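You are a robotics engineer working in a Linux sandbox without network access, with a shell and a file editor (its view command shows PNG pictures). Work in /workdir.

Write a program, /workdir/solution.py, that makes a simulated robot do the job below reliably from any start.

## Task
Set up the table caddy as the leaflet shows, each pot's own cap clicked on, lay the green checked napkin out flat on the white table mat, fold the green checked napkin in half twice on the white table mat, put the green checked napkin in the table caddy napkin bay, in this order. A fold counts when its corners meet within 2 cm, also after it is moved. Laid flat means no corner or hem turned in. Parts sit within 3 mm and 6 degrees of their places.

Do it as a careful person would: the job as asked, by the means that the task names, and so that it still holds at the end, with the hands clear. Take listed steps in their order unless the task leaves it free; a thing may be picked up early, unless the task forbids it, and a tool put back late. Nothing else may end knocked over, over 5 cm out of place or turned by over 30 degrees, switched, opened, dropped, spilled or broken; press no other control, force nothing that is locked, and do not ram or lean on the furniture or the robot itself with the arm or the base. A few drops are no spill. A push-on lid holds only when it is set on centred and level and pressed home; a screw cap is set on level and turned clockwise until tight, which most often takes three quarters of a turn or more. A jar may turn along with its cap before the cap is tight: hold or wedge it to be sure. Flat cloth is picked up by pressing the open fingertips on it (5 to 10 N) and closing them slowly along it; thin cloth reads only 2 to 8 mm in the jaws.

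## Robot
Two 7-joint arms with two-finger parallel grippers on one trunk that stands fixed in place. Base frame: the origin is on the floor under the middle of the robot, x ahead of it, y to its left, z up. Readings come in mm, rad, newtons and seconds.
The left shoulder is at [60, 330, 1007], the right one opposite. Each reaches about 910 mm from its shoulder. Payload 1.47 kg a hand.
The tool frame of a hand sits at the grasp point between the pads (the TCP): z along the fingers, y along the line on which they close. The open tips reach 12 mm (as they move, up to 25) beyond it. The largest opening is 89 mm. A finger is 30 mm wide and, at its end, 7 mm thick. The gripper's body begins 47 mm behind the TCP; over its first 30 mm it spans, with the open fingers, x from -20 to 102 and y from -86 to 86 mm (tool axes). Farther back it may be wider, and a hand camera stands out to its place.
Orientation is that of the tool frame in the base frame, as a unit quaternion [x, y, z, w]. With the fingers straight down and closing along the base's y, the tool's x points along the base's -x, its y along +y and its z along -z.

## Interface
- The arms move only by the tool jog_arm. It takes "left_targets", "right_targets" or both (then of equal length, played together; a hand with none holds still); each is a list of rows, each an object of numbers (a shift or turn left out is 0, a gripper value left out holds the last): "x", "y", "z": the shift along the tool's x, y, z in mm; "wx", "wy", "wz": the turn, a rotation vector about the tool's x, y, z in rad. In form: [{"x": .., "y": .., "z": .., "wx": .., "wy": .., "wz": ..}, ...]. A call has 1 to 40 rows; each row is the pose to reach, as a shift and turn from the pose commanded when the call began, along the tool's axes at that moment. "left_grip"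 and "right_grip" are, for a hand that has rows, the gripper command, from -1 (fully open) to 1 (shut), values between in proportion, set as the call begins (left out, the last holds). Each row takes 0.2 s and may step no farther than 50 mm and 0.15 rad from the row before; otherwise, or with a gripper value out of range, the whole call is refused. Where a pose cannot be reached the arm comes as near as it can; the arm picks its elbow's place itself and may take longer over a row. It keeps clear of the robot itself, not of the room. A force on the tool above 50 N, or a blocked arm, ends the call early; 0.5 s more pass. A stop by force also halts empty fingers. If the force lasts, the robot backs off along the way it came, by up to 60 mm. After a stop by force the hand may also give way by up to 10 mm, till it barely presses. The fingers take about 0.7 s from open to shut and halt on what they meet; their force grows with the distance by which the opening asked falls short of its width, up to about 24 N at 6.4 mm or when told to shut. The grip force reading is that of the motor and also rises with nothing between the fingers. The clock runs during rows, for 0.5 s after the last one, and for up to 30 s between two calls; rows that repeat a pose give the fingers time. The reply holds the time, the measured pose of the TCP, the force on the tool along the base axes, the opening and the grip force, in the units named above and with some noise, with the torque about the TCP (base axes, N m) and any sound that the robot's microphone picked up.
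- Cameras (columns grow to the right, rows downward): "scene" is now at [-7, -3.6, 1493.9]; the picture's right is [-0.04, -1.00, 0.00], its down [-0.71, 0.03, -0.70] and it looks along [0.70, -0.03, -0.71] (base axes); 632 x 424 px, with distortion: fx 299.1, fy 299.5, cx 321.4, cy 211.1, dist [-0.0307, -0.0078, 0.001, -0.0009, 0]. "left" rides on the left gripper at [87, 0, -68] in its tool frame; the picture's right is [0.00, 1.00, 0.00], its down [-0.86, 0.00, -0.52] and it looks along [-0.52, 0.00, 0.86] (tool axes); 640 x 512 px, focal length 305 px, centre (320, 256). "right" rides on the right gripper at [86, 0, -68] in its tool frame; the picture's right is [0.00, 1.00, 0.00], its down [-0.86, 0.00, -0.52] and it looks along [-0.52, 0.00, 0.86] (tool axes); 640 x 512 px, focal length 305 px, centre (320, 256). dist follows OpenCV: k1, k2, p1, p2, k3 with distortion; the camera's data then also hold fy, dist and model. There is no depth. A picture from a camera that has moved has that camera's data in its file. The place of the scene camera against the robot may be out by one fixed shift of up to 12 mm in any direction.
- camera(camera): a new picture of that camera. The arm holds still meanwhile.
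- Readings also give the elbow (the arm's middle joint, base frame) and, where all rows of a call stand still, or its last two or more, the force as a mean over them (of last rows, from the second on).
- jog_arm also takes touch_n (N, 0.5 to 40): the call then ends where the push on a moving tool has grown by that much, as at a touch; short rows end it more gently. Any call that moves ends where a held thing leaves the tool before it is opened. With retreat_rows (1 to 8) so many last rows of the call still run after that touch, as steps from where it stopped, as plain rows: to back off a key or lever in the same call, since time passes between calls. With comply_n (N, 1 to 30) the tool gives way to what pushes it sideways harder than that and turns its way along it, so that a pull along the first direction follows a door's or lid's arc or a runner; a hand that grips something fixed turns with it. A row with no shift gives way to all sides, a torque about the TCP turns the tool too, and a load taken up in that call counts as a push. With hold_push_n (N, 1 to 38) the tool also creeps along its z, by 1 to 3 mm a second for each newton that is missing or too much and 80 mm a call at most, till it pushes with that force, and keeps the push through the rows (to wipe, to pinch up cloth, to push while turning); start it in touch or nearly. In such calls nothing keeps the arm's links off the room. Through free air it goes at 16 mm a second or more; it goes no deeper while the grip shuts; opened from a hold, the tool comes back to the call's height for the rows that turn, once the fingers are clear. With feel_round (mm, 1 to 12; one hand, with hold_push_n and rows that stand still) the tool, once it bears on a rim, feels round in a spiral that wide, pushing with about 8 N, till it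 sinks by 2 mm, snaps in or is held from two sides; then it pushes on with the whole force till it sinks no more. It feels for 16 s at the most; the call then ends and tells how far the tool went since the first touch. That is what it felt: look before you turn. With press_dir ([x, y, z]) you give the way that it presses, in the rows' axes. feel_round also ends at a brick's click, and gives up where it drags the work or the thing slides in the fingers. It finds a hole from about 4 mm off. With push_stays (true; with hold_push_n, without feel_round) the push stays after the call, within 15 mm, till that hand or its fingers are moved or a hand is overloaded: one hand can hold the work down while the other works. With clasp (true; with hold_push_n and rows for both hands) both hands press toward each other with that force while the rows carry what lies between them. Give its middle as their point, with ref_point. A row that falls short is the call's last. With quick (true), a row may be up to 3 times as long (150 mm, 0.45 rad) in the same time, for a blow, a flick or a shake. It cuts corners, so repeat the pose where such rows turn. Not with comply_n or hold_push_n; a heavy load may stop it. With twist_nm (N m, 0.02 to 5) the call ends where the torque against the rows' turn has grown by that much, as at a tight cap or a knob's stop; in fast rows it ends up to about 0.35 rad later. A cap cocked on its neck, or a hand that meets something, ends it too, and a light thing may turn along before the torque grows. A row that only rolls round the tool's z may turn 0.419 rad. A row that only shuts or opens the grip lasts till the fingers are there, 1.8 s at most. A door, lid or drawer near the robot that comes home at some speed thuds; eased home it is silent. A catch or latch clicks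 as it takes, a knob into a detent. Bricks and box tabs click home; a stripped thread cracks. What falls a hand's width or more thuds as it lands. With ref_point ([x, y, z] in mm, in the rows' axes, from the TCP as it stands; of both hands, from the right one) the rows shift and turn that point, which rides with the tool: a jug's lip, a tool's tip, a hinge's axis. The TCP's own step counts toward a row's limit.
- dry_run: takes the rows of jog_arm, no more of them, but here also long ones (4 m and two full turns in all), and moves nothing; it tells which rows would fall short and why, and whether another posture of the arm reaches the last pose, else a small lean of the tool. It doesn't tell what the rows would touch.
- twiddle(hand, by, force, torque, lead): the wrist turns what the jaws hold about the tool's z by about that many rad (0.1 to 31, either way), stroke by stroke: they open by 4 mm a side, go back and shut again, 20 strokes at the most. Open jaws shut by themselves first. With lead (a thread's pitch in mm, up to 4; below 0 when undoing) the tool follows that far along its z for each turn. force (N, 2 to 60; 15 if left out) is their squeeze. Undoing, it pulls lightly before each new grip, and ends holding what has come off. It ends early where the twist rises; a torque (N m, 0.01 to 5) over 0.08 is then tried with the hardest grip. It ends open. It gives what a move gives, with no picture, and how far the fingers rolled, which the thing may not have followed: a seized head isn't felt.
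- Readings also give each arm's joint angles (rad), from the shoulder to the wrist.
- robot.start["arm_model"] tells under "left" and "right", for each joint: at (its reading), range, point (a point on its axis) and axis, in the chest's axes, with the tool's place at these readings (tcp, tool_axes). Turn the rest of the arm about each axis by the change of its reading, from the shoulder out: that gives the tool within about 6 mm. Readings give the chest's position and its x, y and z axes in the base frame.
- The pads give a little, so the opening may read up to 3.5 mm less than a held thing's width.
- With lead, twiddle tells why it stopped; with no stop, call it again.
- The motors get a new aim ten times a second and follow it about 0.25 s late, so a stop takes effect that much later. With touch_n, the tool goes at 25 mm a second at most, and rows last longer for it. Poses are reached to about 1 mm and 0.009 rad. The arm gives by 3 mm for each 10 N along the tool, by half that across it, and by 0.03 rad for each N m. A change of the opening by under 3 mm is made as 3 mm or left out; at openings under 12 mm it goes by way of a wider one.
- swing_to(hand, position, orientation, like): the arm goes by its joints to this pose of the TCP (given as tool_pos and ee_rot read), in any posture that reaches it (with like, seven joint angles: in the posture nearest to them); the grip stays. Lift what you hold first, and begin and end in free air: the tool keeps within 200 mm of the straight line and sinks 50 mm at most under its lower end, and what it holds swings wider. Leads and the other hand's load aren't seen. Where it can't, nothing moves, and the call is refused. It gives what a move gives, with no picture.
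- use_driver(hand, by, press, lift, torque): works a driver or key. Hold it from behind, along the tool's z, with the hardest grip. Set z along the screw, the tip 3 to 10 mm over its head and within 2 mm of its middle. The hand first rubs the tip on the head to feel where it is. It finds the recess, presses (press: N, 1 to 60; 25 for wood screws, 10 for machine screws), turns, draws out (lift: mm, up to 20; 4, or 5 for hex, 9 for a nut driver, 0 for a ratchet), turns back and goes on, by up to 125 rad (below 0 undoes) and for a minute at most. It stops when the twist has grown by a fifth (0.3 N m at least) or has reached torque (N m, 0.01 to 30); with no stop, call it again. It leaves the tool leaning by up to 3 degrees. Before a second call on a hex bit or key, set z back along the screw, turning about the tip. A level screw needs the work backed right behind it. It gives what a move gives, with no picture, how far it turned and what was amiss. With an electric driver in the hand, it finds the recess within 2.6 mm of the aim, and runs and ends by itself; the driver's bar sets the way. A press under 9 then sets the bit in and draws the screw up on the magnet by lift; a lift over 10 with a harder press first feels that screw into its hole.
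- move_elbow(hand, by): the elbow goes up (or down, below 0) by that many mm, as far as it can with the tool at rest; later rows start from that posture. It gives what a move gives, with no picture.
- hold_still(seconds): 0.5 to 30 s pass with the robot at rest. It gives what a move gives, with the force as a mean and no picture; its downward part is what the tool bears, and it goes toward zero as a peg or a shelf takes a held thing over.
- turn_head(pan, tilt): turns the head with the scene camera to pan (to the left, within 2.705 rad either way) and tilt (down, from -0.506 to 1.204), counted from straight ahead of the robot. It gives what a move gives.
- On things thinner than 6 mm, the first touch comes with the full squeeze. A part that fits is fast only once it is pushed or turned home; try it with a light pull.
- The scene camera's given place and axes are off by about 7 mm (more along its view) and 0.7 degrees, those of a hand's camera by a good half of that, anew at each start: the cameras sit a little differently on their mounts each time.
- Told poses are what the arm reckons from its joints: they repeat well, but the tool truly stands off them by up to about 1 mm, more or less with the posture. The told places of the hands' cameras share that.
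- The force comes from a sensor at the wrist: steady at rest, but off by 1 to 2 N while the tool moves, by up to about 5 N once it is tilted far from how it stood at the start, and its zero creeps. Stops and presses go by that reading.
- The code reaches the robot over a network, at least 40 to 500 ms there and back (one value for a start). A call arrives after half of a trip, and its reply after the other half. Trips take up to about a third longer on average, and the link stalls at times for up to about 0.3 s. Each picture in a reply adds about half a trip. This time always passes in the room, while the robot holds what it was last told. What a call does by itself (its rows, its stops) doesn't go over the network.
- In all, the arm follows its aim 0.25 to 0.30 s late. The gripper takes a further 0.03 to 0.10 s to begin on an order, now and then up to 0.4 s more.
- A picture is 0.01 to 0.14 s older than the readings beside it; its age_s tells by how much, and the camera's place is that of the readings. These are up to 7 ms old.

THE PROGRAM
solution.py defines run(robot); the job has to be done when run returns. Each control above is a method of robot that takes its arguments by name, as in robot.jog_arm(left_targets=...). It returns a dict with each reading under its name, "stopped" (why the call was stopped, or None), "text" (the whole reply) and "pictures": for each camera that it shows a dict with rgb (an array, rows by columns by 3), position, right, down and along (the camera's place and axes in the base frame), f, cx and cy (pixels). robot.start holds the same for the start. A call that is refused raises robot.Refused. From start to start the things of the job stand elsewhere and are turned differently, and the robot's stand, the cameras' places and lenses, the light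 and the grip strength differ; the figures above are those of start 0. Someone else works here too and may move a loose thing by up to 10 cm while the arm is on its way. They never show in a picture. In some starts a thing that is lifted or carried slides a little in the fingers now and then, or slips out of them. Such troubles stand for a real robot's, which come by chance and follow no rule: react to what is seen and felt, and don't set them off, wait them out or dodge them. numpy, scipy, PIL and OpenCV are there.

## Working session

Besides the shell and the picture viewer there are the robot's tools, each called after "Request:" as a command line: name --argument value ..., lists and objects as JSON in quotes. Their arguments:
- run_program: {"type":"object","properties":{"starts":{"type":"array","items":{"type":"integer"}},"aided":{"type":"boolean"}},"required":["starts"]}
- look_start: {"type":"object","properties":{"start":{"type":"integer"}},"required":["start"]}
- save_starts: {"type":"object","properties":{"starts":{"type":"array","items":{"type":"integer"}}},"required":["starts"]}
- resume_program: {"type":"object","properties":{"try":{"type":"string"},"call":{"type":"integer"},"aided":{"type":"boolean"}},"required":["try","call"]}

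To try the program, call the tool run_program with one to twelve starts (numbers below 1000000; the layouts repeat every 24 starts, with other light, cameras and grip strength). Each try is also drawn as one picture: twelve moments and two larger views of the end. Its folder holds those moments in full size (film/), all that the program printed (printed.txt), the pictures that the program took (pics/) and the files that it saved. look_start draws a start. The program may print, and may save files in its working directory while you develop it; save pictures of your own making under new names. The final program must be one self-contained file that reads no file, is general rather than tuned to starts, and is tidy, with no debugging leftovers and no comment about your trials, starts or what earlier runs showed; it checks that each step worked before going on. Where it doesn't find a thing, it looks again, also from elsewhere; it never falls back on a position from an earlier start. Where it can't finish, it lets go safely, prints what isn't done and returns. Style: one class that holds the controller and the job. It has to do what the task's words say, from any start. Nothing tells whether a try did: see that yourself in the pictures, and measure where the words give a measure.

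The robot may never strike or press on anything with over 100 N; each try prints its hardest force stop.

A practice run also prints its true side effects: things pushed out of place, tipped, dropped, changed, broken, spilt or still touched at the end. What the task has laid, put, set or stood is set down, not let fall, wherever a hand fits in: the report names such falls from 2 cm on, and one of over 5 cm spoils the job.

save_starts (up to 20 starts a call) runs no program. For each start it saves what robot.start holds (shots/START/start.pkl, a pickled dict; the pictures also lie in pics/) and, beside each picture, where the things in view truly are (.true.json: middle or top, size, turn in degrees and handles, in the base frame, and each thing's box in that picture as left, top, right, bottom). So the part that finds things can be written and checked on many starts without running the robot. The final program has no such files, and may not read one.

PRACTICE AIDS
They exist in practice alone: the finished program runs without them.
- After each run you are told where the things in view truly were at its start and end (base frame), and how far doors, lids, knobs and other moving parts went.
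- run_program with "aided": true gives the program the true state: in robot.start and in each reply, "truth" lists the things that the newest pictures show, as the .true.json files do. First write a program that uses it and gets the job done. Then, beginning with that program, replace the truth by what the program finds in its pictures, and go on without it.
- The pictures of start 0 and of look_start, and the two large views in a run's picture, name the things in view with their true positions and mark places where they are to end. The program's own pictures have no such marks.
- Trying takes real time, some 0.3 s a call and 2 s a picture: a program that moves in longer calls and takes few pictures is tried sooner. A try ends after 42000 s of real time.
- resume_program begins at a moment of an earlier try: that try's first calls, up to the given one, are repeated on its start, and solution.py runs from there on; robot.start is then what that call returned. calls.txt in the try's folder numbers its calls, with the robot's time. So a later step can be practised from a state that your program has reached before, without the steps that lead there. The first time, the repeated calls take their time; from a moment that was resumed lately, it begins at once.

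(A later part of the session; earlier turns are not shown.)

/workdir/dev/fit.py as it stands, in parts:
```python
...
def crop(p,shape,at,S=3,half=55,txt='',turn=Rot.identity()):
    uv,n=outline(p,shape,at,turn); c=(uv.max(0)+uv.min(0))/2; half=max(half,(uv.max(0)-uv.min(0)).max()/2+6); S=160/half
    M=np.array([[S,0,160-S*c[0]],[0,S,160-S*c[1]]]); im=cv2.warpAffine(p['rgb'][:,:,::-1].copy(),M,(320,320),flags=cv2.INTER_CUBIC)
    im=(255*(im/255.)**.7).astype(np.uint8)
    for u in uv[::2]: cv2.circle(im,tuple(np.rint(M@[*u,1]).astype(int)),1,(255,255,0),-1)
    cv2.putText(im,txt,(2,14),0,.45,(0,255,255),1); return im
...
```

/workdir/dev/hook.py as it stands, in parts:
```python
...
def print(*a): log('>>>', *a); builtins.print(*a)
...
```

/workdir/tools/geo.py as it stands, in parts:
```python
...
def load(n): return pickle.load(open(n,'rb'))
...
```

```bash
cd /workdir && cat tools/multi.py; ls runs/029_start51 runs/029_start59; python3 tools/multi.py 29_51_55_59 5 0.55 raw 's0^' 's1^' 's2^' 's3^' 's4^'
```

```text
import sys,glob,pickle,cv2,numpy as np,re
sys.path.insert(0,'/workdir/tools')
from geo import *
# multi.py run cols scale mode idx...   (mode: raw | ortho) rows=idx, cols=starts
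run=sys.argv[1]; cols=int(sys.argv[2]); sc=float(sys.argv[3]); mode=sys.argv[4]
a=run.split('_')
ds=sorted(glob.glob(f'/workdir/runs/{int(a[0]):03d}_*'),key=lambda d:int(re.findall(r'\d+',d)[-1]))
if len(a)>1: ds=[d for d in ds if d.split('start')[-1] in a[1:]]
ims=[]
for key in sys.argv[5:]:
  for d in ds:
    fs=sorted(glob.glob(d+'/p[0-9]*.pkl'),key=lambda f:int(re.findall(r'/p(\d+)',f)[-1]))
    if key.lstrip('-').isdigit(): sel=[fs[int(key)-(int(key)>0)]] if abs(int(key))<=len(fs) else []
    elif key.endswith('^'): sel=[f for f in fs if key[:-1] in f.split('/')[-1]][:1]
    elif key.endswith('$'): sel=[f for f in fs if key[:-1] in f.split('/')[-1]][-1:]
    else: sel=[f for f in fs if key in f.split('/')[-1]]
    for f in sel:
        D=pickle.load(open(f,'rb'))
        if mode!='raw':
            box=(490,950,-130,450) if mode=='ortho' else tuple(map(int,mode.split(',')))
            c=ortho(D['pic'],*box,743,sc)[:,:,::-1].copy()
            for t in D.get('truth') or []:
                for i,q in enumerate(t.get('own_corners',[])):
                    uv=(int((box[3]-q[1])*sc),int((box[1]-q[0])*sc)); cv2.circle(c,uv,3,(0,0,255),-1); cv2.putText(c,str(i),uv,0,0.5,(0,0,255),1)
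        else:
            im=D['pic']['rgb'][:,:,::-1]
            c=np.zeros((512,640,3),np.uint8); c[:im.shape[0],:im.shape[1]]=im
            c=cv2.resize(c,None,fx=sc,fy=sc,interpolation=cv2.INTER_CUBIC if sc>1 else cv2.INTER_AREA)
        cv2.putText(c,d.split('start')[-1]+' '+f.split('/')[-1][:-4],(4,16),0,0.55,(0,255,255),1); ims.append(c)
while len(ims)%cols: ims.append(ims[0]*0)
cv2.imwrite('/workdir/view/a.png',np.vstack([np.hstack(ims[i:i+cols]) for i in range(0,len(ims),cols)]))
runs/029_start51:
calls.txt
film
film.png
log.txt
p01_survey.pkl
p02_survey.pkl
p03_survey.pkl
p04_look_down.pkl
p05_look_down.pkl
p06_kite.pkl
p07_mid.pkl
p08_laid.pkl
p09_flat.pkl
p10_fold1.pkl
p11_turned.pkl
p12_edge2.pkl
p13_fold2.pkl
p14_edge.pkl
p15_s0.pkl
p16_s1.pkl
p17_s2.pkl
p18_s3.pkl
p19_r3.pkl
p20_s4.pkl
p21_r4.pkl
p22_hang.pkl
p23_fold2.pkl
p24_edge.pkl
p25_s0.pkl
p26_s3.pkl
p27_r3.pkl
p28_s4.pkl
p29_r4.pkl
p30_hang.pkl
p31_fold2.pkl
p32_edge.pkl
p33_s0.pkl
p34_s3.pkl
p35_r3.pkl
p36_s4.pkl
p37_r4.pkl
p38_hang.pkl
p39_put_in_bay.pkl
p40_end.pkl
pics
printed.txt
solution.py

runs/029_start59:
calls.txt
film
film.png
log.txt
p01_survey.pkl
p02_survey.pkl
p03_survey.pkl
p04_look_down.pkl
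p05_look_down.pkl
p06_kite.pkl
p07_mid.pkl
p08_laid.pkl
p09_flat.pkl
p10_fold1.pkl
p11_turned.pkl
p12_edge2.pkl
p13_fold2.pkl
p14_edge.pkl
p15_s0.pkl
p16_s1.pkl
p17_s2.pkl
p18_s3.pkl
p19_r3.pkl
p20_s4.pkl
p21_r4.pkl
p22_hang.pkl
p23_fold2.pkl
p24_edge.pkl
p25_s0.pkl
p26_s3.pkl
p27_r3.pkl
p28_s4.pkl
p29_r4.pkl
p30_hang.pkl
p31_fold2.pkl
pics
printed.txt
solution.py
```

View /workdir/view/a.png

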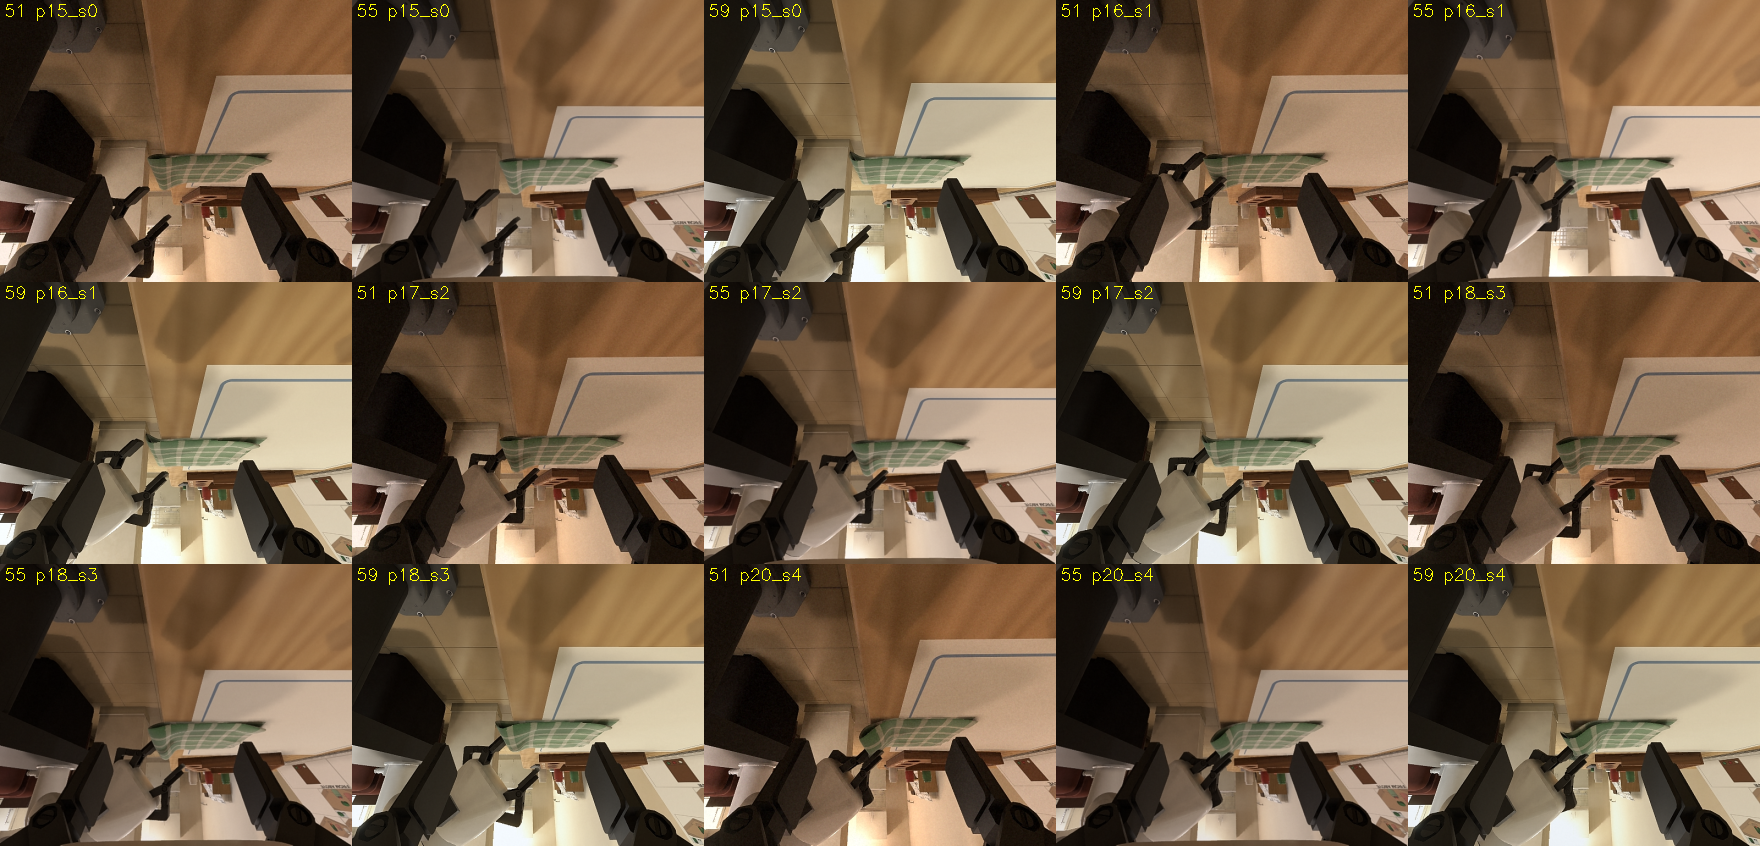

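```bash
cd /workdir && cat > tools/crop.py <<'E'
import sys,glob,pickle,cv2,numpy as np,re
# crop.py cols scale x0,x1,y0,y1 flip files...
cols=int(sys.argv[1]); sc=float(sys.argv[2]); x0,x1,y0,y1=map(int,sys.argv[3].split(',')); flip=int(sys.argv[4])
ims=[]
for f in sys.argv[5:]:
    im=pickle.load(open(f,'rb'))['pic']['rgb'][y0:y1,x0:x1,::-1]
    if flip: im=im[::-1]
    im=np.clip((im/255.)**0.7*290,0,255).astype(np.uint8)
    c=cv2.resize(im,None,fx=sc,fy=sc,interpolation=cv2.INTER_CUBIC)
    cv2.putText(c,f.split('start')[-1][:-4],(4,16),0,0.55,(0,255,255),1); ims.append(c)
while len(ims)%cols: ims.append(ims[0]*0)
cv2.imwrite('/workdir/view/a.png',np.vstack([np.hstack(ims[i:i+cols]) for i in range(0,len(ims),cols)]))
E
F=""; for s in 51 55 59; do R=runs/029_start$s; F="$F $R/p15_s0.pkl $R/p18_s3.pkl $R/p20_s4.pkl"; done; python3 tools/crop.py 3 2.2 230,500,260,390 1 $F; for s in 51 55 59; do grep -E "napkin|CLAMP" runs/029_start$s/log.txt | cut -c1-150 | tail -32 | grep -E "fold1|edge2|fold2|edge |s4|CLAMP|end|hang"; echo; done
```

```text
   napkin edge2 [[492.0, -22.0, 737.0], [484.0, -25.0, 737.0], [818.0, -28.0, 743.0], [822.0, -26.0, 743.0]] 0.52 749.0
   napkin fold2 [[818.0, -26.0, 744.0], [830.0, -22.0, 743.0], [818.0, -29.0, 742.0], [823.0, -26.0, 741.0]] 0.27 764.0
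   napkin edge [[638.0, -29.0, 744.0], [651.0, -25.0, 743.0], [639.0, -32.0, 742.0], [644.0, -29.0, 741.0]] 0.26 760.0
   CLAMP 3.6
   napkin s4 [[641.0, -30.0, 744.0], [654.0, -26.0, 743.0], [641.0, -32.0, 742.0], [646.0, -29.0, 741.0]] 0.25 778.0
   napkin hang [[632.0, -26.0, 792.0], [628.0, -25.0, 780.0], [617.0, -26.0, 783.0], [615.0, -24.0, 785.0]] 0.06 952.0
   napkin fold2 [[709.0, -30.0, 746.0], [718.0, -29.0, 744.0], [711.0, -27.0, 742.0], [707.0, -28.0, 741.0]] 0.26 753.0
   napkin edge [[646.0, -25.0, 745.0], [656.0, -24.0, 744.0], [650.0, -22.0, 742.0], [645.0, -24.0, 741.0]] 0.27 752.0
   CLAMP 3.6
   napkin s4 [[648.0, -26.0, 746.0], [657.0, -25.0, 744.0], [650.0, -23.0, 742.0], [646.0, -24.0, 741.0]] 0.25 778.0
   napkin hang [[601.0, -12.0, 787.0], [601.0, -13.0, 776.0], [595.0, -8.0, 779.0], [591.0, -5.0, 782.0]] 0.06 948.0
   napkin fold2 [[715.0, -23.0, 745.0], [722.0, -23.0, 743.0], [715.0, -23.0, 741.0], [711.0, -25.0, 741.0]] 0.27 753.0
   napkin edge [[649.0, -21.0, 745.0], [657.0, -20.0, 743.0], [650.0, -21.0, 741.0], [646.0, -22.0, 741.0]] 0.26 751.0
   CLAMP 3.2
   napkin s4 [[650.0, -21.0, 746.0], [657.0, -21.0, 743.0], [650.0, -21.0, 741.0], [647.0, -23.0, 741.0]] 0.24 778.0
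   napkin hang [[623.0, -13.0, 785.0], [620.0, -14.0, 775.0], [614.0, -12.0, 778.0], [605.0, -6.0, 780.0]] 0.06 949.0
   napkin end [[662.0, -138.0, 747.0], [670.0, -127.0, 747.0], [671.0, -130.0, 748.0], [669.0, -131.0, 748.0]] 0.27 760.0

   napkin edge2 [[494.0, -8.0, 741.0], [486.0, -11.0, 741.0], [821.0, -7.0, 742.0], [825.0, -5.0, 741.0]] 0.52 746.0
   napkin fold2 [[817.0, -1.0, 744.0], [836.0, -1.0, 741.0], [822.0, -9.0, 742.0], [827.0, -6.0, 741.0]] 0.26 765.0
   napkin edge [[637.0, -5.0, 744.0], [656.0, -6.0, 741.0], [642.0, -13.0, 742.0], [648.0, -10.0, 741.0]] 0.27 765.0
   CLAMP 3.6
   napkin s4 [[640.0, -6.0, 744.0], [657.0, -6.0, 741.0], [643.0, -13.0, 742.0], [648.0, -10.0, 741.0]] 0.24 776.0
   napkin hang [[629.0, 8.0, 785.0], [627.0, -1.0, 771.0], [623.0, -3.0, 776.0], [613.0, -4.0, 780.0]] 0.06 947.0
   napkin fold2 [[710.0, -4.0, 744.0], [723.0, -7.0, 743.0], [716.0, -7.0, 742.0], [710.0, -9.0, 741.0]] 0.27 753.0
   napkin edge [[646.0, -5.0, 744.0], [660.0, -7.0, 743.0], [654.0, -7.0, 742.0], [647.0, -10.0, 741.0]] 0.27 752.0
   CLAMP 3.6
   napkin s4 [[648.0, -6.0, 744.0], [661.0, -8.0, 743.0], [654.0, -8.0, 742.0], [648.0, -10.0, 741.0]] 0.25 777.0
   napkin hang [[598.0, 7.0, 784.0], [595.0, 5.0, 771.0], [593.0, 7.0, 772.0], [585.0, 15.0, 779.0]] 0.06 945.0
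   napkin fold2 [[715.0, -9.0, 744.0], [726.0, -11.0, 743.0], [722.0, -10.0, 742.0], [713.0, -11.0, 741.0]] 0.26 753.0
   napkin edge [[653.0, -8.0, 744.0], [665.0, -10.0, 743.0], [661.0, -9.0, 742.0], [652.0, -10.0, 741.0]] 0.26 753.0
   CLAMP 3.2
   napkin s4 [[654.0, -8.0, 744.0], [666.0, -10.0, 743.0], [662.0, -9.0, 742.0], [653.0, -10.0, 741.0]] 0.25 773.0
   napkin hang [[607.0, 5.0, 776.0], [605.0, 3.0, 765.0], [603.0, 4.0, 766.0], [596.0, 11.0, 772.0]] 0.06 940.0
   napkin end [[629.0, -157.0, 747.0], [625.0, -151.0, 747.0], [624.0, -151.0, 748.0], [630.0, -154.0, 750.0]] 0.27 757.0

   napkin fold1 [[737.0, -68.0, 741.0], [740.0, -73.0, 742.0], [741.0, 262.0, 742.0], [739.0, 265.0, 741.0]] 0.49 750.0
   napkin edge2 [[493.0, -32.0, 738.0], [486.0, -34.0, 739.0], [821.0, -35.0, 742.0], [825.0, -33.0, 741.0]] 0.5 749.0
   napkin fold2 [[810.0, -31.0, 744.0], [824.0, -26.0, 743.0], [824.0, -35.0, 743.0], [827.0, -32.0, 741.0]] 0.25 757.0
   napkin edge [[634.0, -25.0, 744.0], [648.0, -21.0, 743.0], [647.0, -29.0, 743.0], [651.0, -27.0, 741.0]] 0.26 753.0
   CLAMP 13.6
   napkin s4 [[637.0, -26.0, 744.0], [651.0, -22.0, 743.0], [650.0, -30.0, 743.0], [653.0, -28.0, 741.0]] 0.24 777.0
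   napkin hang [[631.0, -21.0, 805.0], [630.0, -21.0, 788.0], [618.0, -25.0, 781.0], [614.0, -25.0, 778.0]] 0.07 946.0
   napkin fold2 [[698.0, -27.0, 756.0], [701.0, -20.0, 741.0], [685.0, -27.0, 741.0], [681.0, -31.0, 741.0]] 0.25 759.0
   napkin edge [[640.0, -26.0, 755.0], [656.0, -19.0, 752.0], [658.0, -19.0, 741.0], [647.0, -29.0, 741.0]] 0.26 756.0
   CLAMP 10.3
   napkin s4 [[643.0, -25.0, 755.0], [659.0, -18.0, 752.0], [659.0, -21.0, 741.0], [648.0, -29.0, 741.0]] 0.24 776.0
   napkin hang [[652.0, 2.0, 781.0], [648.0, 1.0, 742.0], [654.0, 10.0, 741.0], [597.0, -10.0, 766.0]] 0.12 938.0
   napkin fold2 [[717.0, -17.0, 741.0], [691.0, 22.0, 740.0], [713.0, 31.0, 741.0], [673.0, 5.0, 741.0]] 0.22 792.0
```

View /workdir/view/a.png

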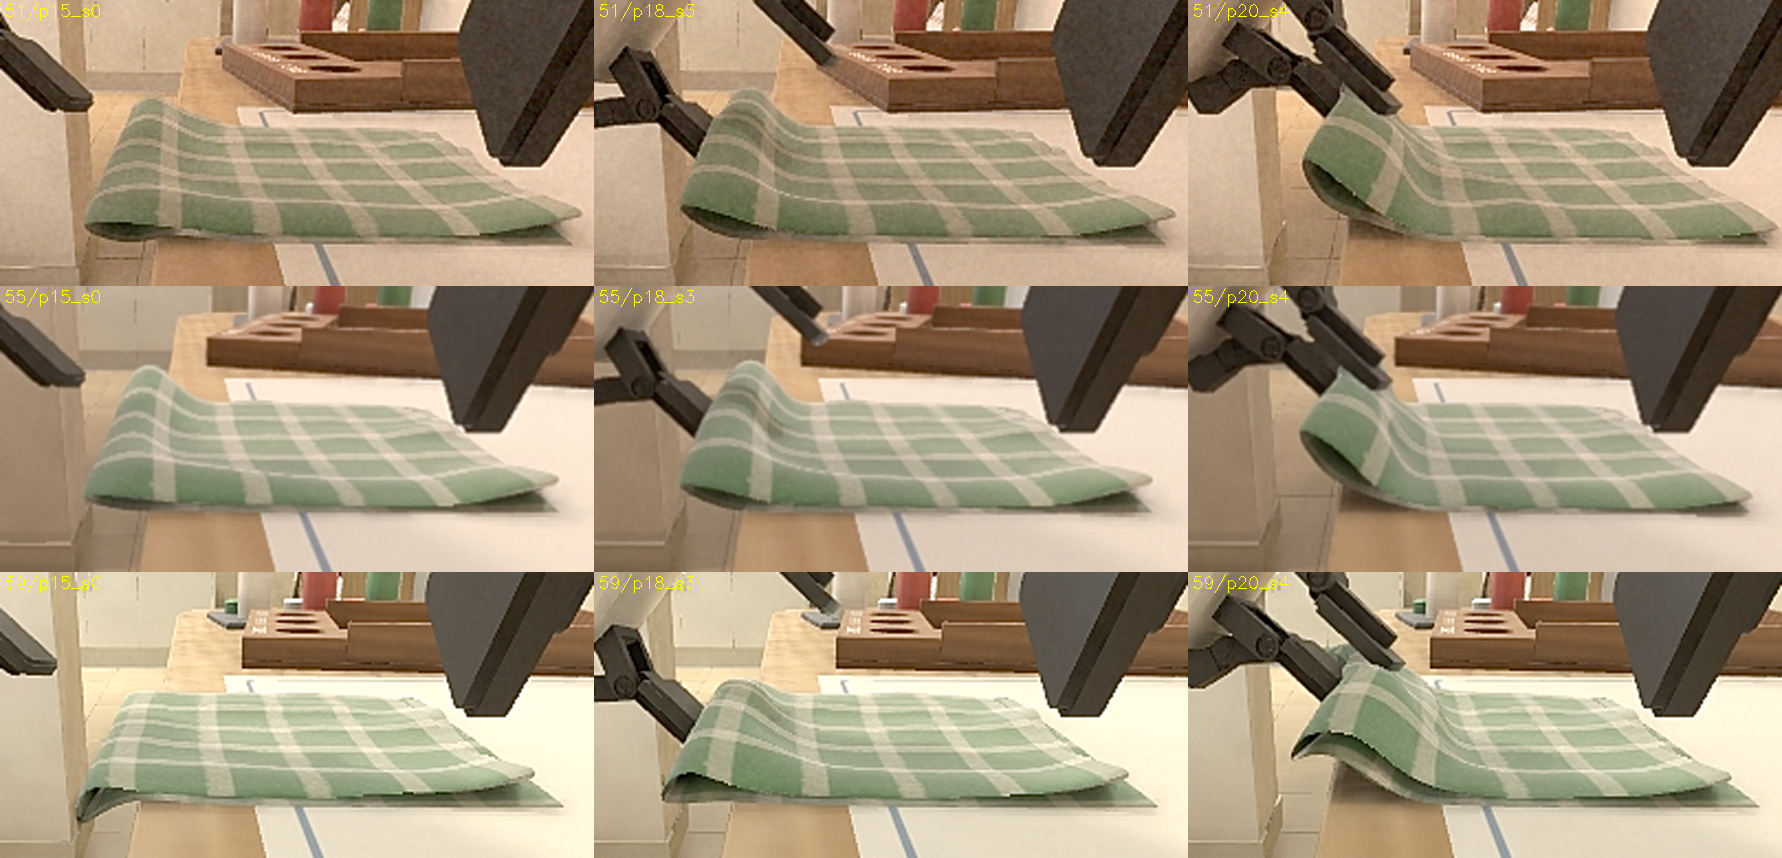

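```bash
cd /workdir && cat tools/ik.py | head -60; python3 - <<'E'
import pickle,glob,numpy as np
np.set_printoptions(precision=2,suppress=True,linewidth=200)
for s in (51,55,48):
    for f in sorted(glob.glob(f'runs/029_start{s}/p*.pkl')):
        D=pickle.load(open(f,'rb'))
        if 'read' in D and int(f.split('/p')[1][:2])<25: print(s,f.split('/')[-1][:-4],np.array(D['read']['right_joint angles']),np.array(D['read']['right_tool_pos']).round())
D=pickle.load(open(glob.glob('shots/0/start.pkl')[0],'rb'))
for j in D['arm_model']['right']['joints'] if 'joints' in D['arm_model']['right'] else []: print(j['range'])
E
```

```text
import numpy as np, sys
sys.path.insert(0,'/workdir/tools')
from geo import fk, MODEL
from scipy.spatial.transform import Rotation as Rot
def jac(h,q):
    p,R,pts,ax=fk(h,q)
    return p,R,np.vstack([np.cross(ax,p-pts).T/1000,ax.T]),pts
def solve(h,q,p1,R1,W=np.ones(7),it=6,lam=1e-4):
    q=np.array(q,float); lo,hi=np.array(MODEL[h]['range']).T
    for _ in range(it):
        p,R,J,pts=jac(h,q)
        e=np.r_[(p1-p)/1000,Rot.from_matrix(R1.as_matrix()@R.T).as_rotvec()]
        d=W*(J.T@np.linalg.solve(J@(W[:,None]*J.T)+lam*np.eye(6),e)); d*=min(1,0.3/max(abs(d).max(),1e-9))
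        q=np.clip(q+d,lo,hi)
    p,R,J,pts=jac(h,q)
    return q,np.linalg.norm(p-p1),pts[3]
51 p01_survey [ 0.52  0.36 -0.34  1.72 -0.49  1.05  1.67] [ 647. -304.  957.]
51 p02_survey [-0.15  0.28 -0.09  1.88  0.18  0.61 -0.36] [ 666. -460.  945.]
51 p03_survey [-0.3   0.62  0.27  1.24  0.24  1.34 -1.72] [ 690. -324.  966.]
51 p04_look_down [ 0.33  0.38  0.27  1.6   0.04  0.65 -0.25] [ 634.   51. 1027.]
51 p05_look_down [ 0.44  0.62  0.23  1.23 -0.05  0.78 -0.16] [ 673.  103. 1029.]
51 p06_kite [ 0.38  0.41  0.25  1.56  0.    0.66 -0.2 ] [ 632.   72. 1026.]
51 p07_mid [ 0.26  0.47  0.35  1.47 -0.04  0.69 -0.23] [ 662.   52. 1028.]
51 p08_laid [ 0.26  0.29  0.35  1.72  0.02  0.61 -0.23] [ 608.   46. 1028.]
51 p09_flat [ 0.18  0.53  0.45  1.41 -0.13  0.73 -0.19] [ 674.   47. 1028.]
51 p10_fold1 [ 0.39  0.32  0.21  1.68  0.09  0.64 -0.27] [ 618.   47. 1028.]
51 p11_turned [ 1.21  0.5  -0.9   1.58  0.78  0.82 -0.74] [ 649.   12. 1028.]
51 p12_edge2 [ 1.27  0.44 -0.92  1.61  0.65  0.92 -0.63] [ 612.   14. 1028.]
51 p13_fold2 [-0.12  0.47  0.74  1.59 -0.25  0.68 -0.14] [ 658.   12. 1027.]
51 p14_edge [ 0.3   0.3   0.33  1.54 -0.01  1.16 -0.17] [ 547.   17. 1031.]
51 p23_fold2 [ 1.34  0.46 -1.    1.58  0.62  1.04 -0.59] [ 592.   15. 1030.]
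51 p24_edge [ 1.34  0.43 -0.95  1.52  0.49  1.24 -0.46] [ 545.   17. 1030.]
55 p01_survey [ 0.5   0.36 -0.33  1.72 -0.49  1.05  1.67] [ 646. -304.  958.]
55 p02_survey [-0.16  0.28 -0.07  1.88  0.19  0.6  -0.36] [ 667. -459.  945.]
55 p03_survey [-0.31  0.62  0.27  1.25  0.23  1.33 -1.71] [ 690. -325.  964.]
55 p04_look_down [ 0.33  0.37  0.28  1.61  0.03  0.65 -0.24] [ 632.   53. 1030.]
55 p05_look_down [ 0.42  0.61  0.24  1.25 -0.05  0.76 -0.17] [ 673.  102. 1027.]
55 p06_kite [ 0.38  0.41  0.26  1.56  0.    0.65 -0.2 ] [ 634.   70. 1028.]
55 p07_mid [ 0.27  0.48  0.34  1.47 -0.04  0.7  -0.23] [ 664.   50. 1026.]
55 p08_laid [ 0.31  0.33  0.34  1.68 -0.03  0.62 -0.16] [ 609.   63. 1027.]
55 p09_flat [ 0.17  0.55  0.49  1.4  -0.18  0.72 -0.15] [ 673.   61. 1027.]
55 p10_fold1 [ 0.34  0.36  0.29  1.63  0.01  0.64 -0.2 ] [ 620.   63. 1028.]
55 p11_turned [ 1.06  0.45 -0.67  1.57  0.63  0.76 -0.65] [ 649.   27. 1026.]
55 p12_edge2 [ 1.16  0.35 -0.72  1.67  0.52  0.78 -0.55] [ 609.   27. 1029.]
55 p13_fold2 [-0.05  0.48  0.7   1.55 -0.25  0.69 -0.14] [ 659.   27. 1028.]
55 p14_edge [ 0.37  0.29  0.29  1.55 -0.01  1.11 -0.15] [ 545.   33. 1031.]
55 p23_fold2 [ 1.38  0.47 -1.02  1.6   0.65  0.99 -0.59] [ 591.   30. 1029.]
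55 p24_edge [ 1.38  0.43 -0.97  1.55  0.5   1.19 -0.45] [ 544.   32. 1029.]
48 p01_survey [ 0.48  0.35 -0.3   1.72 -0.5   1.05  1.67] [ 646. -304.  958.]
48 p02_survey [-0.17  0.28 -0.07  1.89  0.18  0.61 -0.36] [ 665. -461.  945.]
48 p03_survey [-0.32  0.62  0.29  1.24  0.23  1.34 -1.7 ] [ 690. -324.  965.]
48 p04_look_down [ 0.32  0.38  0.28  1.6   0.02  0.65 -0.24] [ 634.   52. 1029.]
48 p05_look_down [ 0.42  0.61  0.25  1.24 -0.06  0.77 -0.16] [ 673.  103. 1028.]
48 p06_kite [ 0.37  0.4   0.27  1.57 -0.01  0.65 -0.19] [ 629.   71. 1028.]
48 p07_mid [ 0.26  0.47  0.35  1.48 -0.04  0.69 -0.23] [ 661.   51. 1027.]
48 p08_laid [ 0.27  0.3   0.34  1.7   0.01  0.65 -0.21] [ 608.   43. 1028.]
48 p09_flat [ 0.16  0.51  0.46  1.44 -0.12  0.71 -0.21] [ 674.   42. 1027.]
48 p10_fold1 [ 0.39  0.3   0.21  1.7   0.08  0.62 -0.27] [ 614.   43. 1027.]
48 p11_turned [ 0.    1.37  1.84  0.96  1.54 -1.35 -3.06] [632.  -5. 943.]
```

```bash
cd /workdir && cat dev/k2.py; cat tools/folds.py; cat tools/story.py; sed -n 1,200p runs/029_start51/log.txt | cut -c1-190 | sed -n 14,100p
```

```text
# cloth-free walk through the folding motions
def main(job):
    k = which(job.robot) % 4
    job.caddy = (np.array([600., -230]), 0.)
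    job.swing(LEFT, pose((680, 390), 900, 0)); job.swing(RIGHT, job.view_from((660, -340, 1060), -70))
    job.find_mat(); log('   MAT', job.mat, job.edge)
    pic, o = job.see_napkin(job.mat + (0, 200)); log('   TIPS', [(t.round(), round(w)) for t, w in job.tips(o)])
    job.check_cloth = lambda h: None
    SPLAY[LEFT] = (0, 0, -8, 0)[k]; lane = (84, 105, 84, 84)[k]; job.lane = lambda: lane
    def rect(x0, x1, y, w): return np.array([[[x0, y + w / 2], [x0, y - w / 2]], [[x1, y + w / 2], [x1, y - w / 2]]], float)
    def see(*a): job.move({RIGHT: [job.view_from((640, 70, 1130), 45)]}, WIDE, span=618); return job.next, None
    job.see_corners = see
    def do(tag, nxt, f, *a):
        job.next = nxt
        try: f(*a)
        except RuntimeError as e: log('   FAIL', tag, str(e)[:150])
        see()
    y = lane - 35
    do('f1', rect(485, 818, lane, 333), job.fold, rect(555, 888, lane, 333), lane)
    do('turn', None, job.turn_strip, rect(654, 820, lane, 333), y)
    do('f2', rect(485, 818, y, 166), job.fold, rect(530, 863, y, 166), y)
    do('bay', rect(485, 651, y, 166), job.put_in_bay, rect(654, 820, y, 166))
import sys,glob,re,numpy as np,cv2
sys.path.insert(0,'/workdir/tools'); import offline as O
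tag=sys.argv[1]; rows=[]; last={}
mr=cv2.minAreaRect
def spy(r): last['rim']=r; return mr(r)
for run in sys.argv[2:]:
  for f in sorted(glob.glob(f'/workdir/runs/{int(run):03d}_*/p*_{tag}.pkl')):
    j=O.job(); pic,t=O.pic(j,f)
    if t is None: continue
    K=np.array(t['own_corners']); D=np.linalg.norm(K[:,None]-K[None],axis=2)
    key=min(max(D[0,1],D[2,3]),max(D[0,3],D[1,2])) if tag=='fold1' else D.max()
    if key>60: continue
    o,hid=j.green_outline(pic); cv2.minAreaRect=spy
    try: j.check_fold(pic,o,752 if tag=='end' else 745,999,99)
    except RuntimeError: pass
    cv2.minAreaRect=mr; rim=last['rim']; box=mr(rim); P=cv2.boxPoints(box); cuts=np.linalg.norm(P[:,None]-rim,axis=2).min(1)
    rows.append((key,f"{key:.0f}:{min(box[1]):.0f}x{max(box[1]):.0f}c{cuts.max():.0f}"))
print(' '.join(r for k,r in sorted(rows)))
import sys,glob,re,ast,numpy as np
# story.py RUN [starts]: one line per start with the main events
for d in sorted(glob.glob(f'/workdir/runs/{int(sys.argv[1]):03d}_*'),key=lambda d:int(re.findall(r'\d+',d)[-1])):
    s=d.split('start')[-1]
    if len(sys.argv)>2 and s not in sys.argv[2].split(','): continue
    out=[]; last=''; n=0
    for l in open(d+'/log.txt'):
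        m=re.match(r'#(\d+) t=(\d+) (\S+)',l)
        if m: n=m[1]; last=m[3]
        m=re.match(r'\s+look p(\d+)_',l)
        if m: p=m[1]
        m=re.match(r'\s+napkin (\S+) (\[\[.*\]\]) (\S+) (\S+)',l)
        if m:
            K=np.array(ast.literal_eval(m[2])); D=np.linalg.norm(K[:,None]-K[None],axis=2)
            v={'flat':min(D[i,(i+1)%4] for i in range(4)),'fold1':min(max(D[0,1],D[2,3]),max(D[0,3],D[1,2])),'fold2':D.max(),'end':D.max(),'laid':float(m[3])*100}.get(m[1])
            if v is not None: out.append(f'{m[1]}{p}={v:.0f}')
        if 'KITE' in l: out.append('k'+l.split()[-1])
        if 'STRETCH 350' in l: out.append('s'+l.split()[-1])
        if 'ROUND' in l: out.append('\n   ROUND')
        if 'DONE' in l or 'Done.' in l: out.append('DONE')
        if l.startswith('>>> Trouble'):
            t=l[13:].strip()
            for a,b in (('not lie as','SHAPE'),('do not meet','MEET'),('left the tool','SLIP'),('not in the fing','EMPTY'),('neighbouring','NEIGH'),('out of reach','REACH'),('blocked','BLOCK'),('would not open','NOOPEN'),('second corner','NO2ND'),('not found','LOST')):
                if a in t: t=b
            out.append(f'[{t[:40]} #{n} {last.split("<")[-1] if t not in ("SHAPE","MEET","REACH","NEIGH","NOOPEN","NO2ND","LOST") else ""}]'.replace(' ]',']'))
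    print(s,' '.join(out))
#10 t=34 move<look_down r[643,60,1006,45,22,22] w=88.8 Fz=0.4 e=-266
   look p04_look_down after #11
#12 t=36 move<look_down r[682,112,1008,45,22,22] w=88.8 Fz=0.0 e=-230
   look p05_look_down after #13
   napkin look_down [[692.0, 364.0, 741.0], [603.0, 409.0, 741.0], [656.0, 300.0, 741.0], [834.0, 322.0, 741.0]] 0.25 806.0
#14 t=38 swing<park r[600,-331,961,0,-4,0] w=88.8 Fz=0.6 e=-328
#15 t=40 move<hover l[818,316,759,-3,16,-1] w=44.4 Fz=-0.1 e=329
#16 t=41 shift<press_on l[818,316,745,-3,16,-1] w=44.4 Fz=0.4 e=329
#17 t=42 shift<press_on l[820,315,744,-3,16,-1] w=44.8 Fz=6.1 e=329
#18 t=44 shift<pinch l[821,314,746,-3,16,-1] w=2.0 Fz=6.8 e=329
#19 t=45 shift<pinch l[819,316,763,-3,16,-1] w=2.0 Fz=0.0 e=329
#20 t=47 move<take_tip l[777,294,901,-3,13,-1] w=2.0 Fz=0.6 e=320
#21 t=53 move<trail l[659,375,769,60,0,0] w=2.0 Fz=-0.3 e=326
#22 t=56 move<look_down r[641,80,1006,45,22,22] w=88.8 Fz=0.4 e=-257
   look p06_kite after #23
   napkin kite [[644.0, 165.0, 741.0], [544.0, 11.0, 742.0], [649.0, 142.0, 741.0], [663.0, 383.0, 764.0]] 0.44 803.0
   KITE 378
#24 t=59 move<hover r[635,42,755,18,0,0] w=50.0 Fz=0.0 e=-189
#25 t=61 shift<press_on r[636,42,740,18,0,0] w=50.0 Fz=0.9 e=-187
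#26 t=62 shift<press_on r[636,44,739,18,0,0] w=50.4 Fz=5.9 e=-187
#27 t=64 shift<pinch r[636,45,742,18,0,0] w=2.0 Fz=6.6 e=-187
#28 t=65 shift<pinch r[636,42,761,18,0,0] w=2.0 Fz=0.4 e=-189
#29 t=68 move<carry_cloth l[610,285,1049,30,-1,0] w=2.0 Fz=0.1 e=315 r[610,-4,1050,10,7,4] w=2.0 Fz=-0.1 e=-243
#30 t=71 shift<stretch l[610,320,1050,30,-1,0] w=2.0 Fz=-0.2 e=322 r[609,-39,1050,10,7,4] w=2.0 Fz=0.2 e=-260
   STRETCH 420 359
#31 t=76 move<carry_cloth l[832,325,795,30,21,0] w=2.0 Fz=-0.2 e=320 r[832,-28,795,10,36,14] w=2.0 Fz=0.0 e=-231
#32 t=78 move<open_out r[807,-38,855,10,36,14] w=60.0 Fz=0.4 e=-241
#33 t=80 move<look_down r[670,61,1007,45,22,22] w=88.8 Fz=-0.1 e=-266
   look p07_mid after #34
   napkin mid [[592.0, 164.0, 741.0], [804.0, -87.0, 741.0], [798.0, 79.0, 741.0], [842.0, 331.0, 793.0]] 0.69 810.0
#35 t=82 move<hover r[631,149,760,39,10,8] w=43.6 Fz=0.8 e=-166
#36 t=84 shift<press_on r[630,148,743,39,9,8] w=43.6 Fz=0.8 e=-165
#37 t=85 shift<press_on r[630,148,743,39,9,8] w=43.6 Fz=7.4 e=-165
#38 t=91 shift<pinch r[632,148,744,39,9,8] w=5.2 Fz=6.8 e=-165
#39 t=93 shift<pinch r[630,148,763,39,9,8] w=2.0 Fz=-0.1 e=-168
#40 t=96 move<carry_cloth l[699,244,1085,90,13,-2] w=2.0 Fz=-0.1 e=292 r[700,-15,1085,90,22,11] w=2.0 Fz=0.5 e=-271
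#41 t=98 shift<stretch l[699,266,1085,90,13,-2] w=2.0 Fz=-0.4 e=299 r[700,-36,1085,90,22,11] w=2.0 Fz=0.3 e=-282
   STRETCH 350 303
#42 t=100 move<carry_cloth l[879,264,1051,90,45,-4] w=2.0 Fz=-0.2 e=292 r[878,-35,1052,90,58,21] w=2.0 Fz=0.3 e=-268
#43 t=105 move<carry_cloth l[495,261,757,90,-5,0] w=2.0 Fz=0.1 e=292 r[496,-34,757,90,0,0] w=2.0 Fz=0.0 e=-268
#44 t=108 move<lay_toward_robot l[599,263,900,90,0,0] w=36.0 Fz=-0.2 e=297 r[598,-34,900,90,0,0] w=36.0 Fz=-0.1 e=-267
#45 t=111 swing<park l[680,390,899,0,0,0] w=36.0 Fz=-0.1 e=348
#46 t=113 move<look_down r[617,55,1007,45,22,22] w=88.4 Fz=0.1 e=-278
   look p08_laid after #47
   napkin laid [[495.0, -45.0, 685.0], [773.0, -65.0, 741.0], [776.0, 266.0, 741.0], [504.0, 271.0, 684.0]] 0.84 749.0
#48 t=116 move<hover l[750,236,767,14,45,11] w=0.0 Fz=0.2 e=166 r[747,-31,765,14,46,11] w=0.0 Fz=0.5 e=-171
#49 t=118 shift<press_on l[751,236,752,14,45,11] w=0.0 Fz=0.8 e=163
#50 t=120 shift<press_on r[747,-31,752,14,46,11] w=0.0 Fz=0.9 e=-168
#51 t=121 shift<press_on l[751,236,752,14,46,11] w=0.0 Fz=6.8 e=162 r[747,-30,752,14,46,12] w=0.0 Fz=5.6 e=-167
#52 t=123 move<drag l[860,223,752,14,46,11] w=0.0 Fz=5.2 e=220 r[860,-44,752,14,46,12] w=0.0 Fz=5.7 e=-224
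#53 t=124 shift<rise l[859,222,820,14,45,11] w=0.0 Fz=-0.1 e=229 r[860,-46,820,14,45,11] w=0.0 Fz=0.3 e=-230
#54 t=126 swing<park l[679,390,900,0,0,0] w=0.0 Fz=-0.1 e=347
#55 t=129 move<look_down r[683,56,1008,44,22,22] w=88.8 Fz=0.2 e=-274
   look p09_flat after #56
   napkin flat [[555.0, -67.0, 741.0], [885.0, -77.0, 741.0], [884.0, 252.0, 741.0], [548.0, 258.0, 741.0]] 0.98 750.0
   CORNERS [[[548, 253], [552, -70]], [[881, 251], [885, -78]]]
#57 t=133 move<hover l[714,232,755,90,0,0] w=43.6 Fz=-0.1 e=264 r[719,-54,760,91,0,16] w=43.6 Fz=0.6 e=-297
#58 t=135 shift<press_on l[714,231,741,90,0,0] w=43.6 Fz=1.1 e=263
#59 t=136 shift<press_on l[714,231,741,90,0,0] w=44.0 Fz=5.6 e=263
#60 t=142 shift<pinch l[715,232,742,90,0,0] w=2.4 Fz=7.5 e=263
#61 t=143 shift<press_on r[719,-54,746,91,0,16] w=43.6 Fz=0.9 e=-295
#62 t=145 shift<press_on r[720,-53,745,91,0,16] w=44.0 Fz=6.4 e=-295
#63 t=146 shift<pinch r[721,-53,746,91,0,16] w=2.0 Fz=7.1 e=-295
#64 t=148 shift<pinch l[716,232,767,90,0,0] w=2.0 Fz=-0.1 e=264 r[719,-53,766,91,0,16] w=2.0 Fz=0.3 e=-297
#65 t=153 move<carry_cloth l[589,241,751,90,30,0] w=2.0 Fz=0.1 e=263 r[589,-44,750,90,29,0] w=2.0 Fz=0.0 e=-225
#66 t=156 move<fold_once l[620,242,900,90,0,0] w=30.0 Fz=-0.2 e=259 r[618,-42,900,90,0,0] w=30.0 Fz=0.0 e=-256
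#67 t=159 swing<park l[680,390,900,0,0,0] w=30.0 Fz=0.2 e=348
#68 t=161 move<look_down r[626,55,1007,45,21,22] w=88.8 Fz=0.2 e=-267
   look p10_fold1 after #69
   napkin fold1 [[738.0, -60.0, 741.0], [741.0, -68.0, 743.0], [740.0, 268.0, 744.0], [737.0, 273.0, 743.0]] 0.5 749.0
   CORNERS [[[575, 266], [579, -63]], [[739, 268], [741, -69]]]
#70 t=165 move<hover l[657,235,755,90,0,0] w=0.0 Fz=-0.2 e=267 r[661,-33,763,91,0,30] w=0.0 Fz=-0.1 e=-314
#71 t=167 shift<press_on l[658,234,742,90,0,0] w=0.0 Fz=1.2 e=266
#72 t=168 shift<press_on r[660,-34,749,91,0,30] w=0.0 Fz=1.3 e=-314
#73 t=170 shift<press_on l[659,234,742,90,0,0] w=0.0 Fz=7.5 e=265 r[662,-33,749,91,0,30] w=0.0 Fz=6.0 e=-313
#74 t=175 move<drag l[833,54,750,0,35,0] w=0.0 Fz=6.2 e=218 r[565,53,751,0,40,0] w=0.0 Fz=8.7 e=-49
#75 t=177 shift<rise l[832,53,818,0,35,0] w=0.0 Fz=-0.1 e=223 r[563,55,820,0,40,0] w=0.0 Fz=0.5 e=-63
#76 t=180 move<turn_strip l[699,239,828,80,2,9] w=0.0 Fz=0.1 e=255 r[653,-26,833,80,5,31] w=0.0 Fz=0.6 e=-196
#77 t=183 swing<park l[679,390,900,0,0,0] w=0.0 Fz=-0.4 e=349
#78 t=184 move<look_down r[657,20,1007,45,22,22] w=88.4 Fz=0.2 e=-187
   look p11_turned after #79
   napkin turned [[542.0, -25.0, 741.0], [534.0, -27.0, 742.0], [866.0, -28.0, 743.0], [870.0, -25.0, 743.0]] 0.53 750.0
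   CORNERS [[[534, 133], [533, -27]], [[869, 133], [865, -28]]]
#80 t=190 move<hover l[575,112,756,90,0,0] w=0.0 Fz=0.3 e=239 r[576,-6,755,-90,0,0] w=0.0 Fz=0.7 e=-82
#81 t=191 shift<press_on l[575,112,742,90,0,0] w=0.0 Fz=0.6 e=236
#82 t=193 shift<press_on r[576,-6,743,-90,0,0] w=0.0 Fz=1.3 e=-81
#83 t=194 shift<press_on l[576,111,742,90,0,0] w=0.0 Fz=7.5 e=236 r[576,-6,742,-90,0,0] w=0.0 Fz=4.9 e=-81
```

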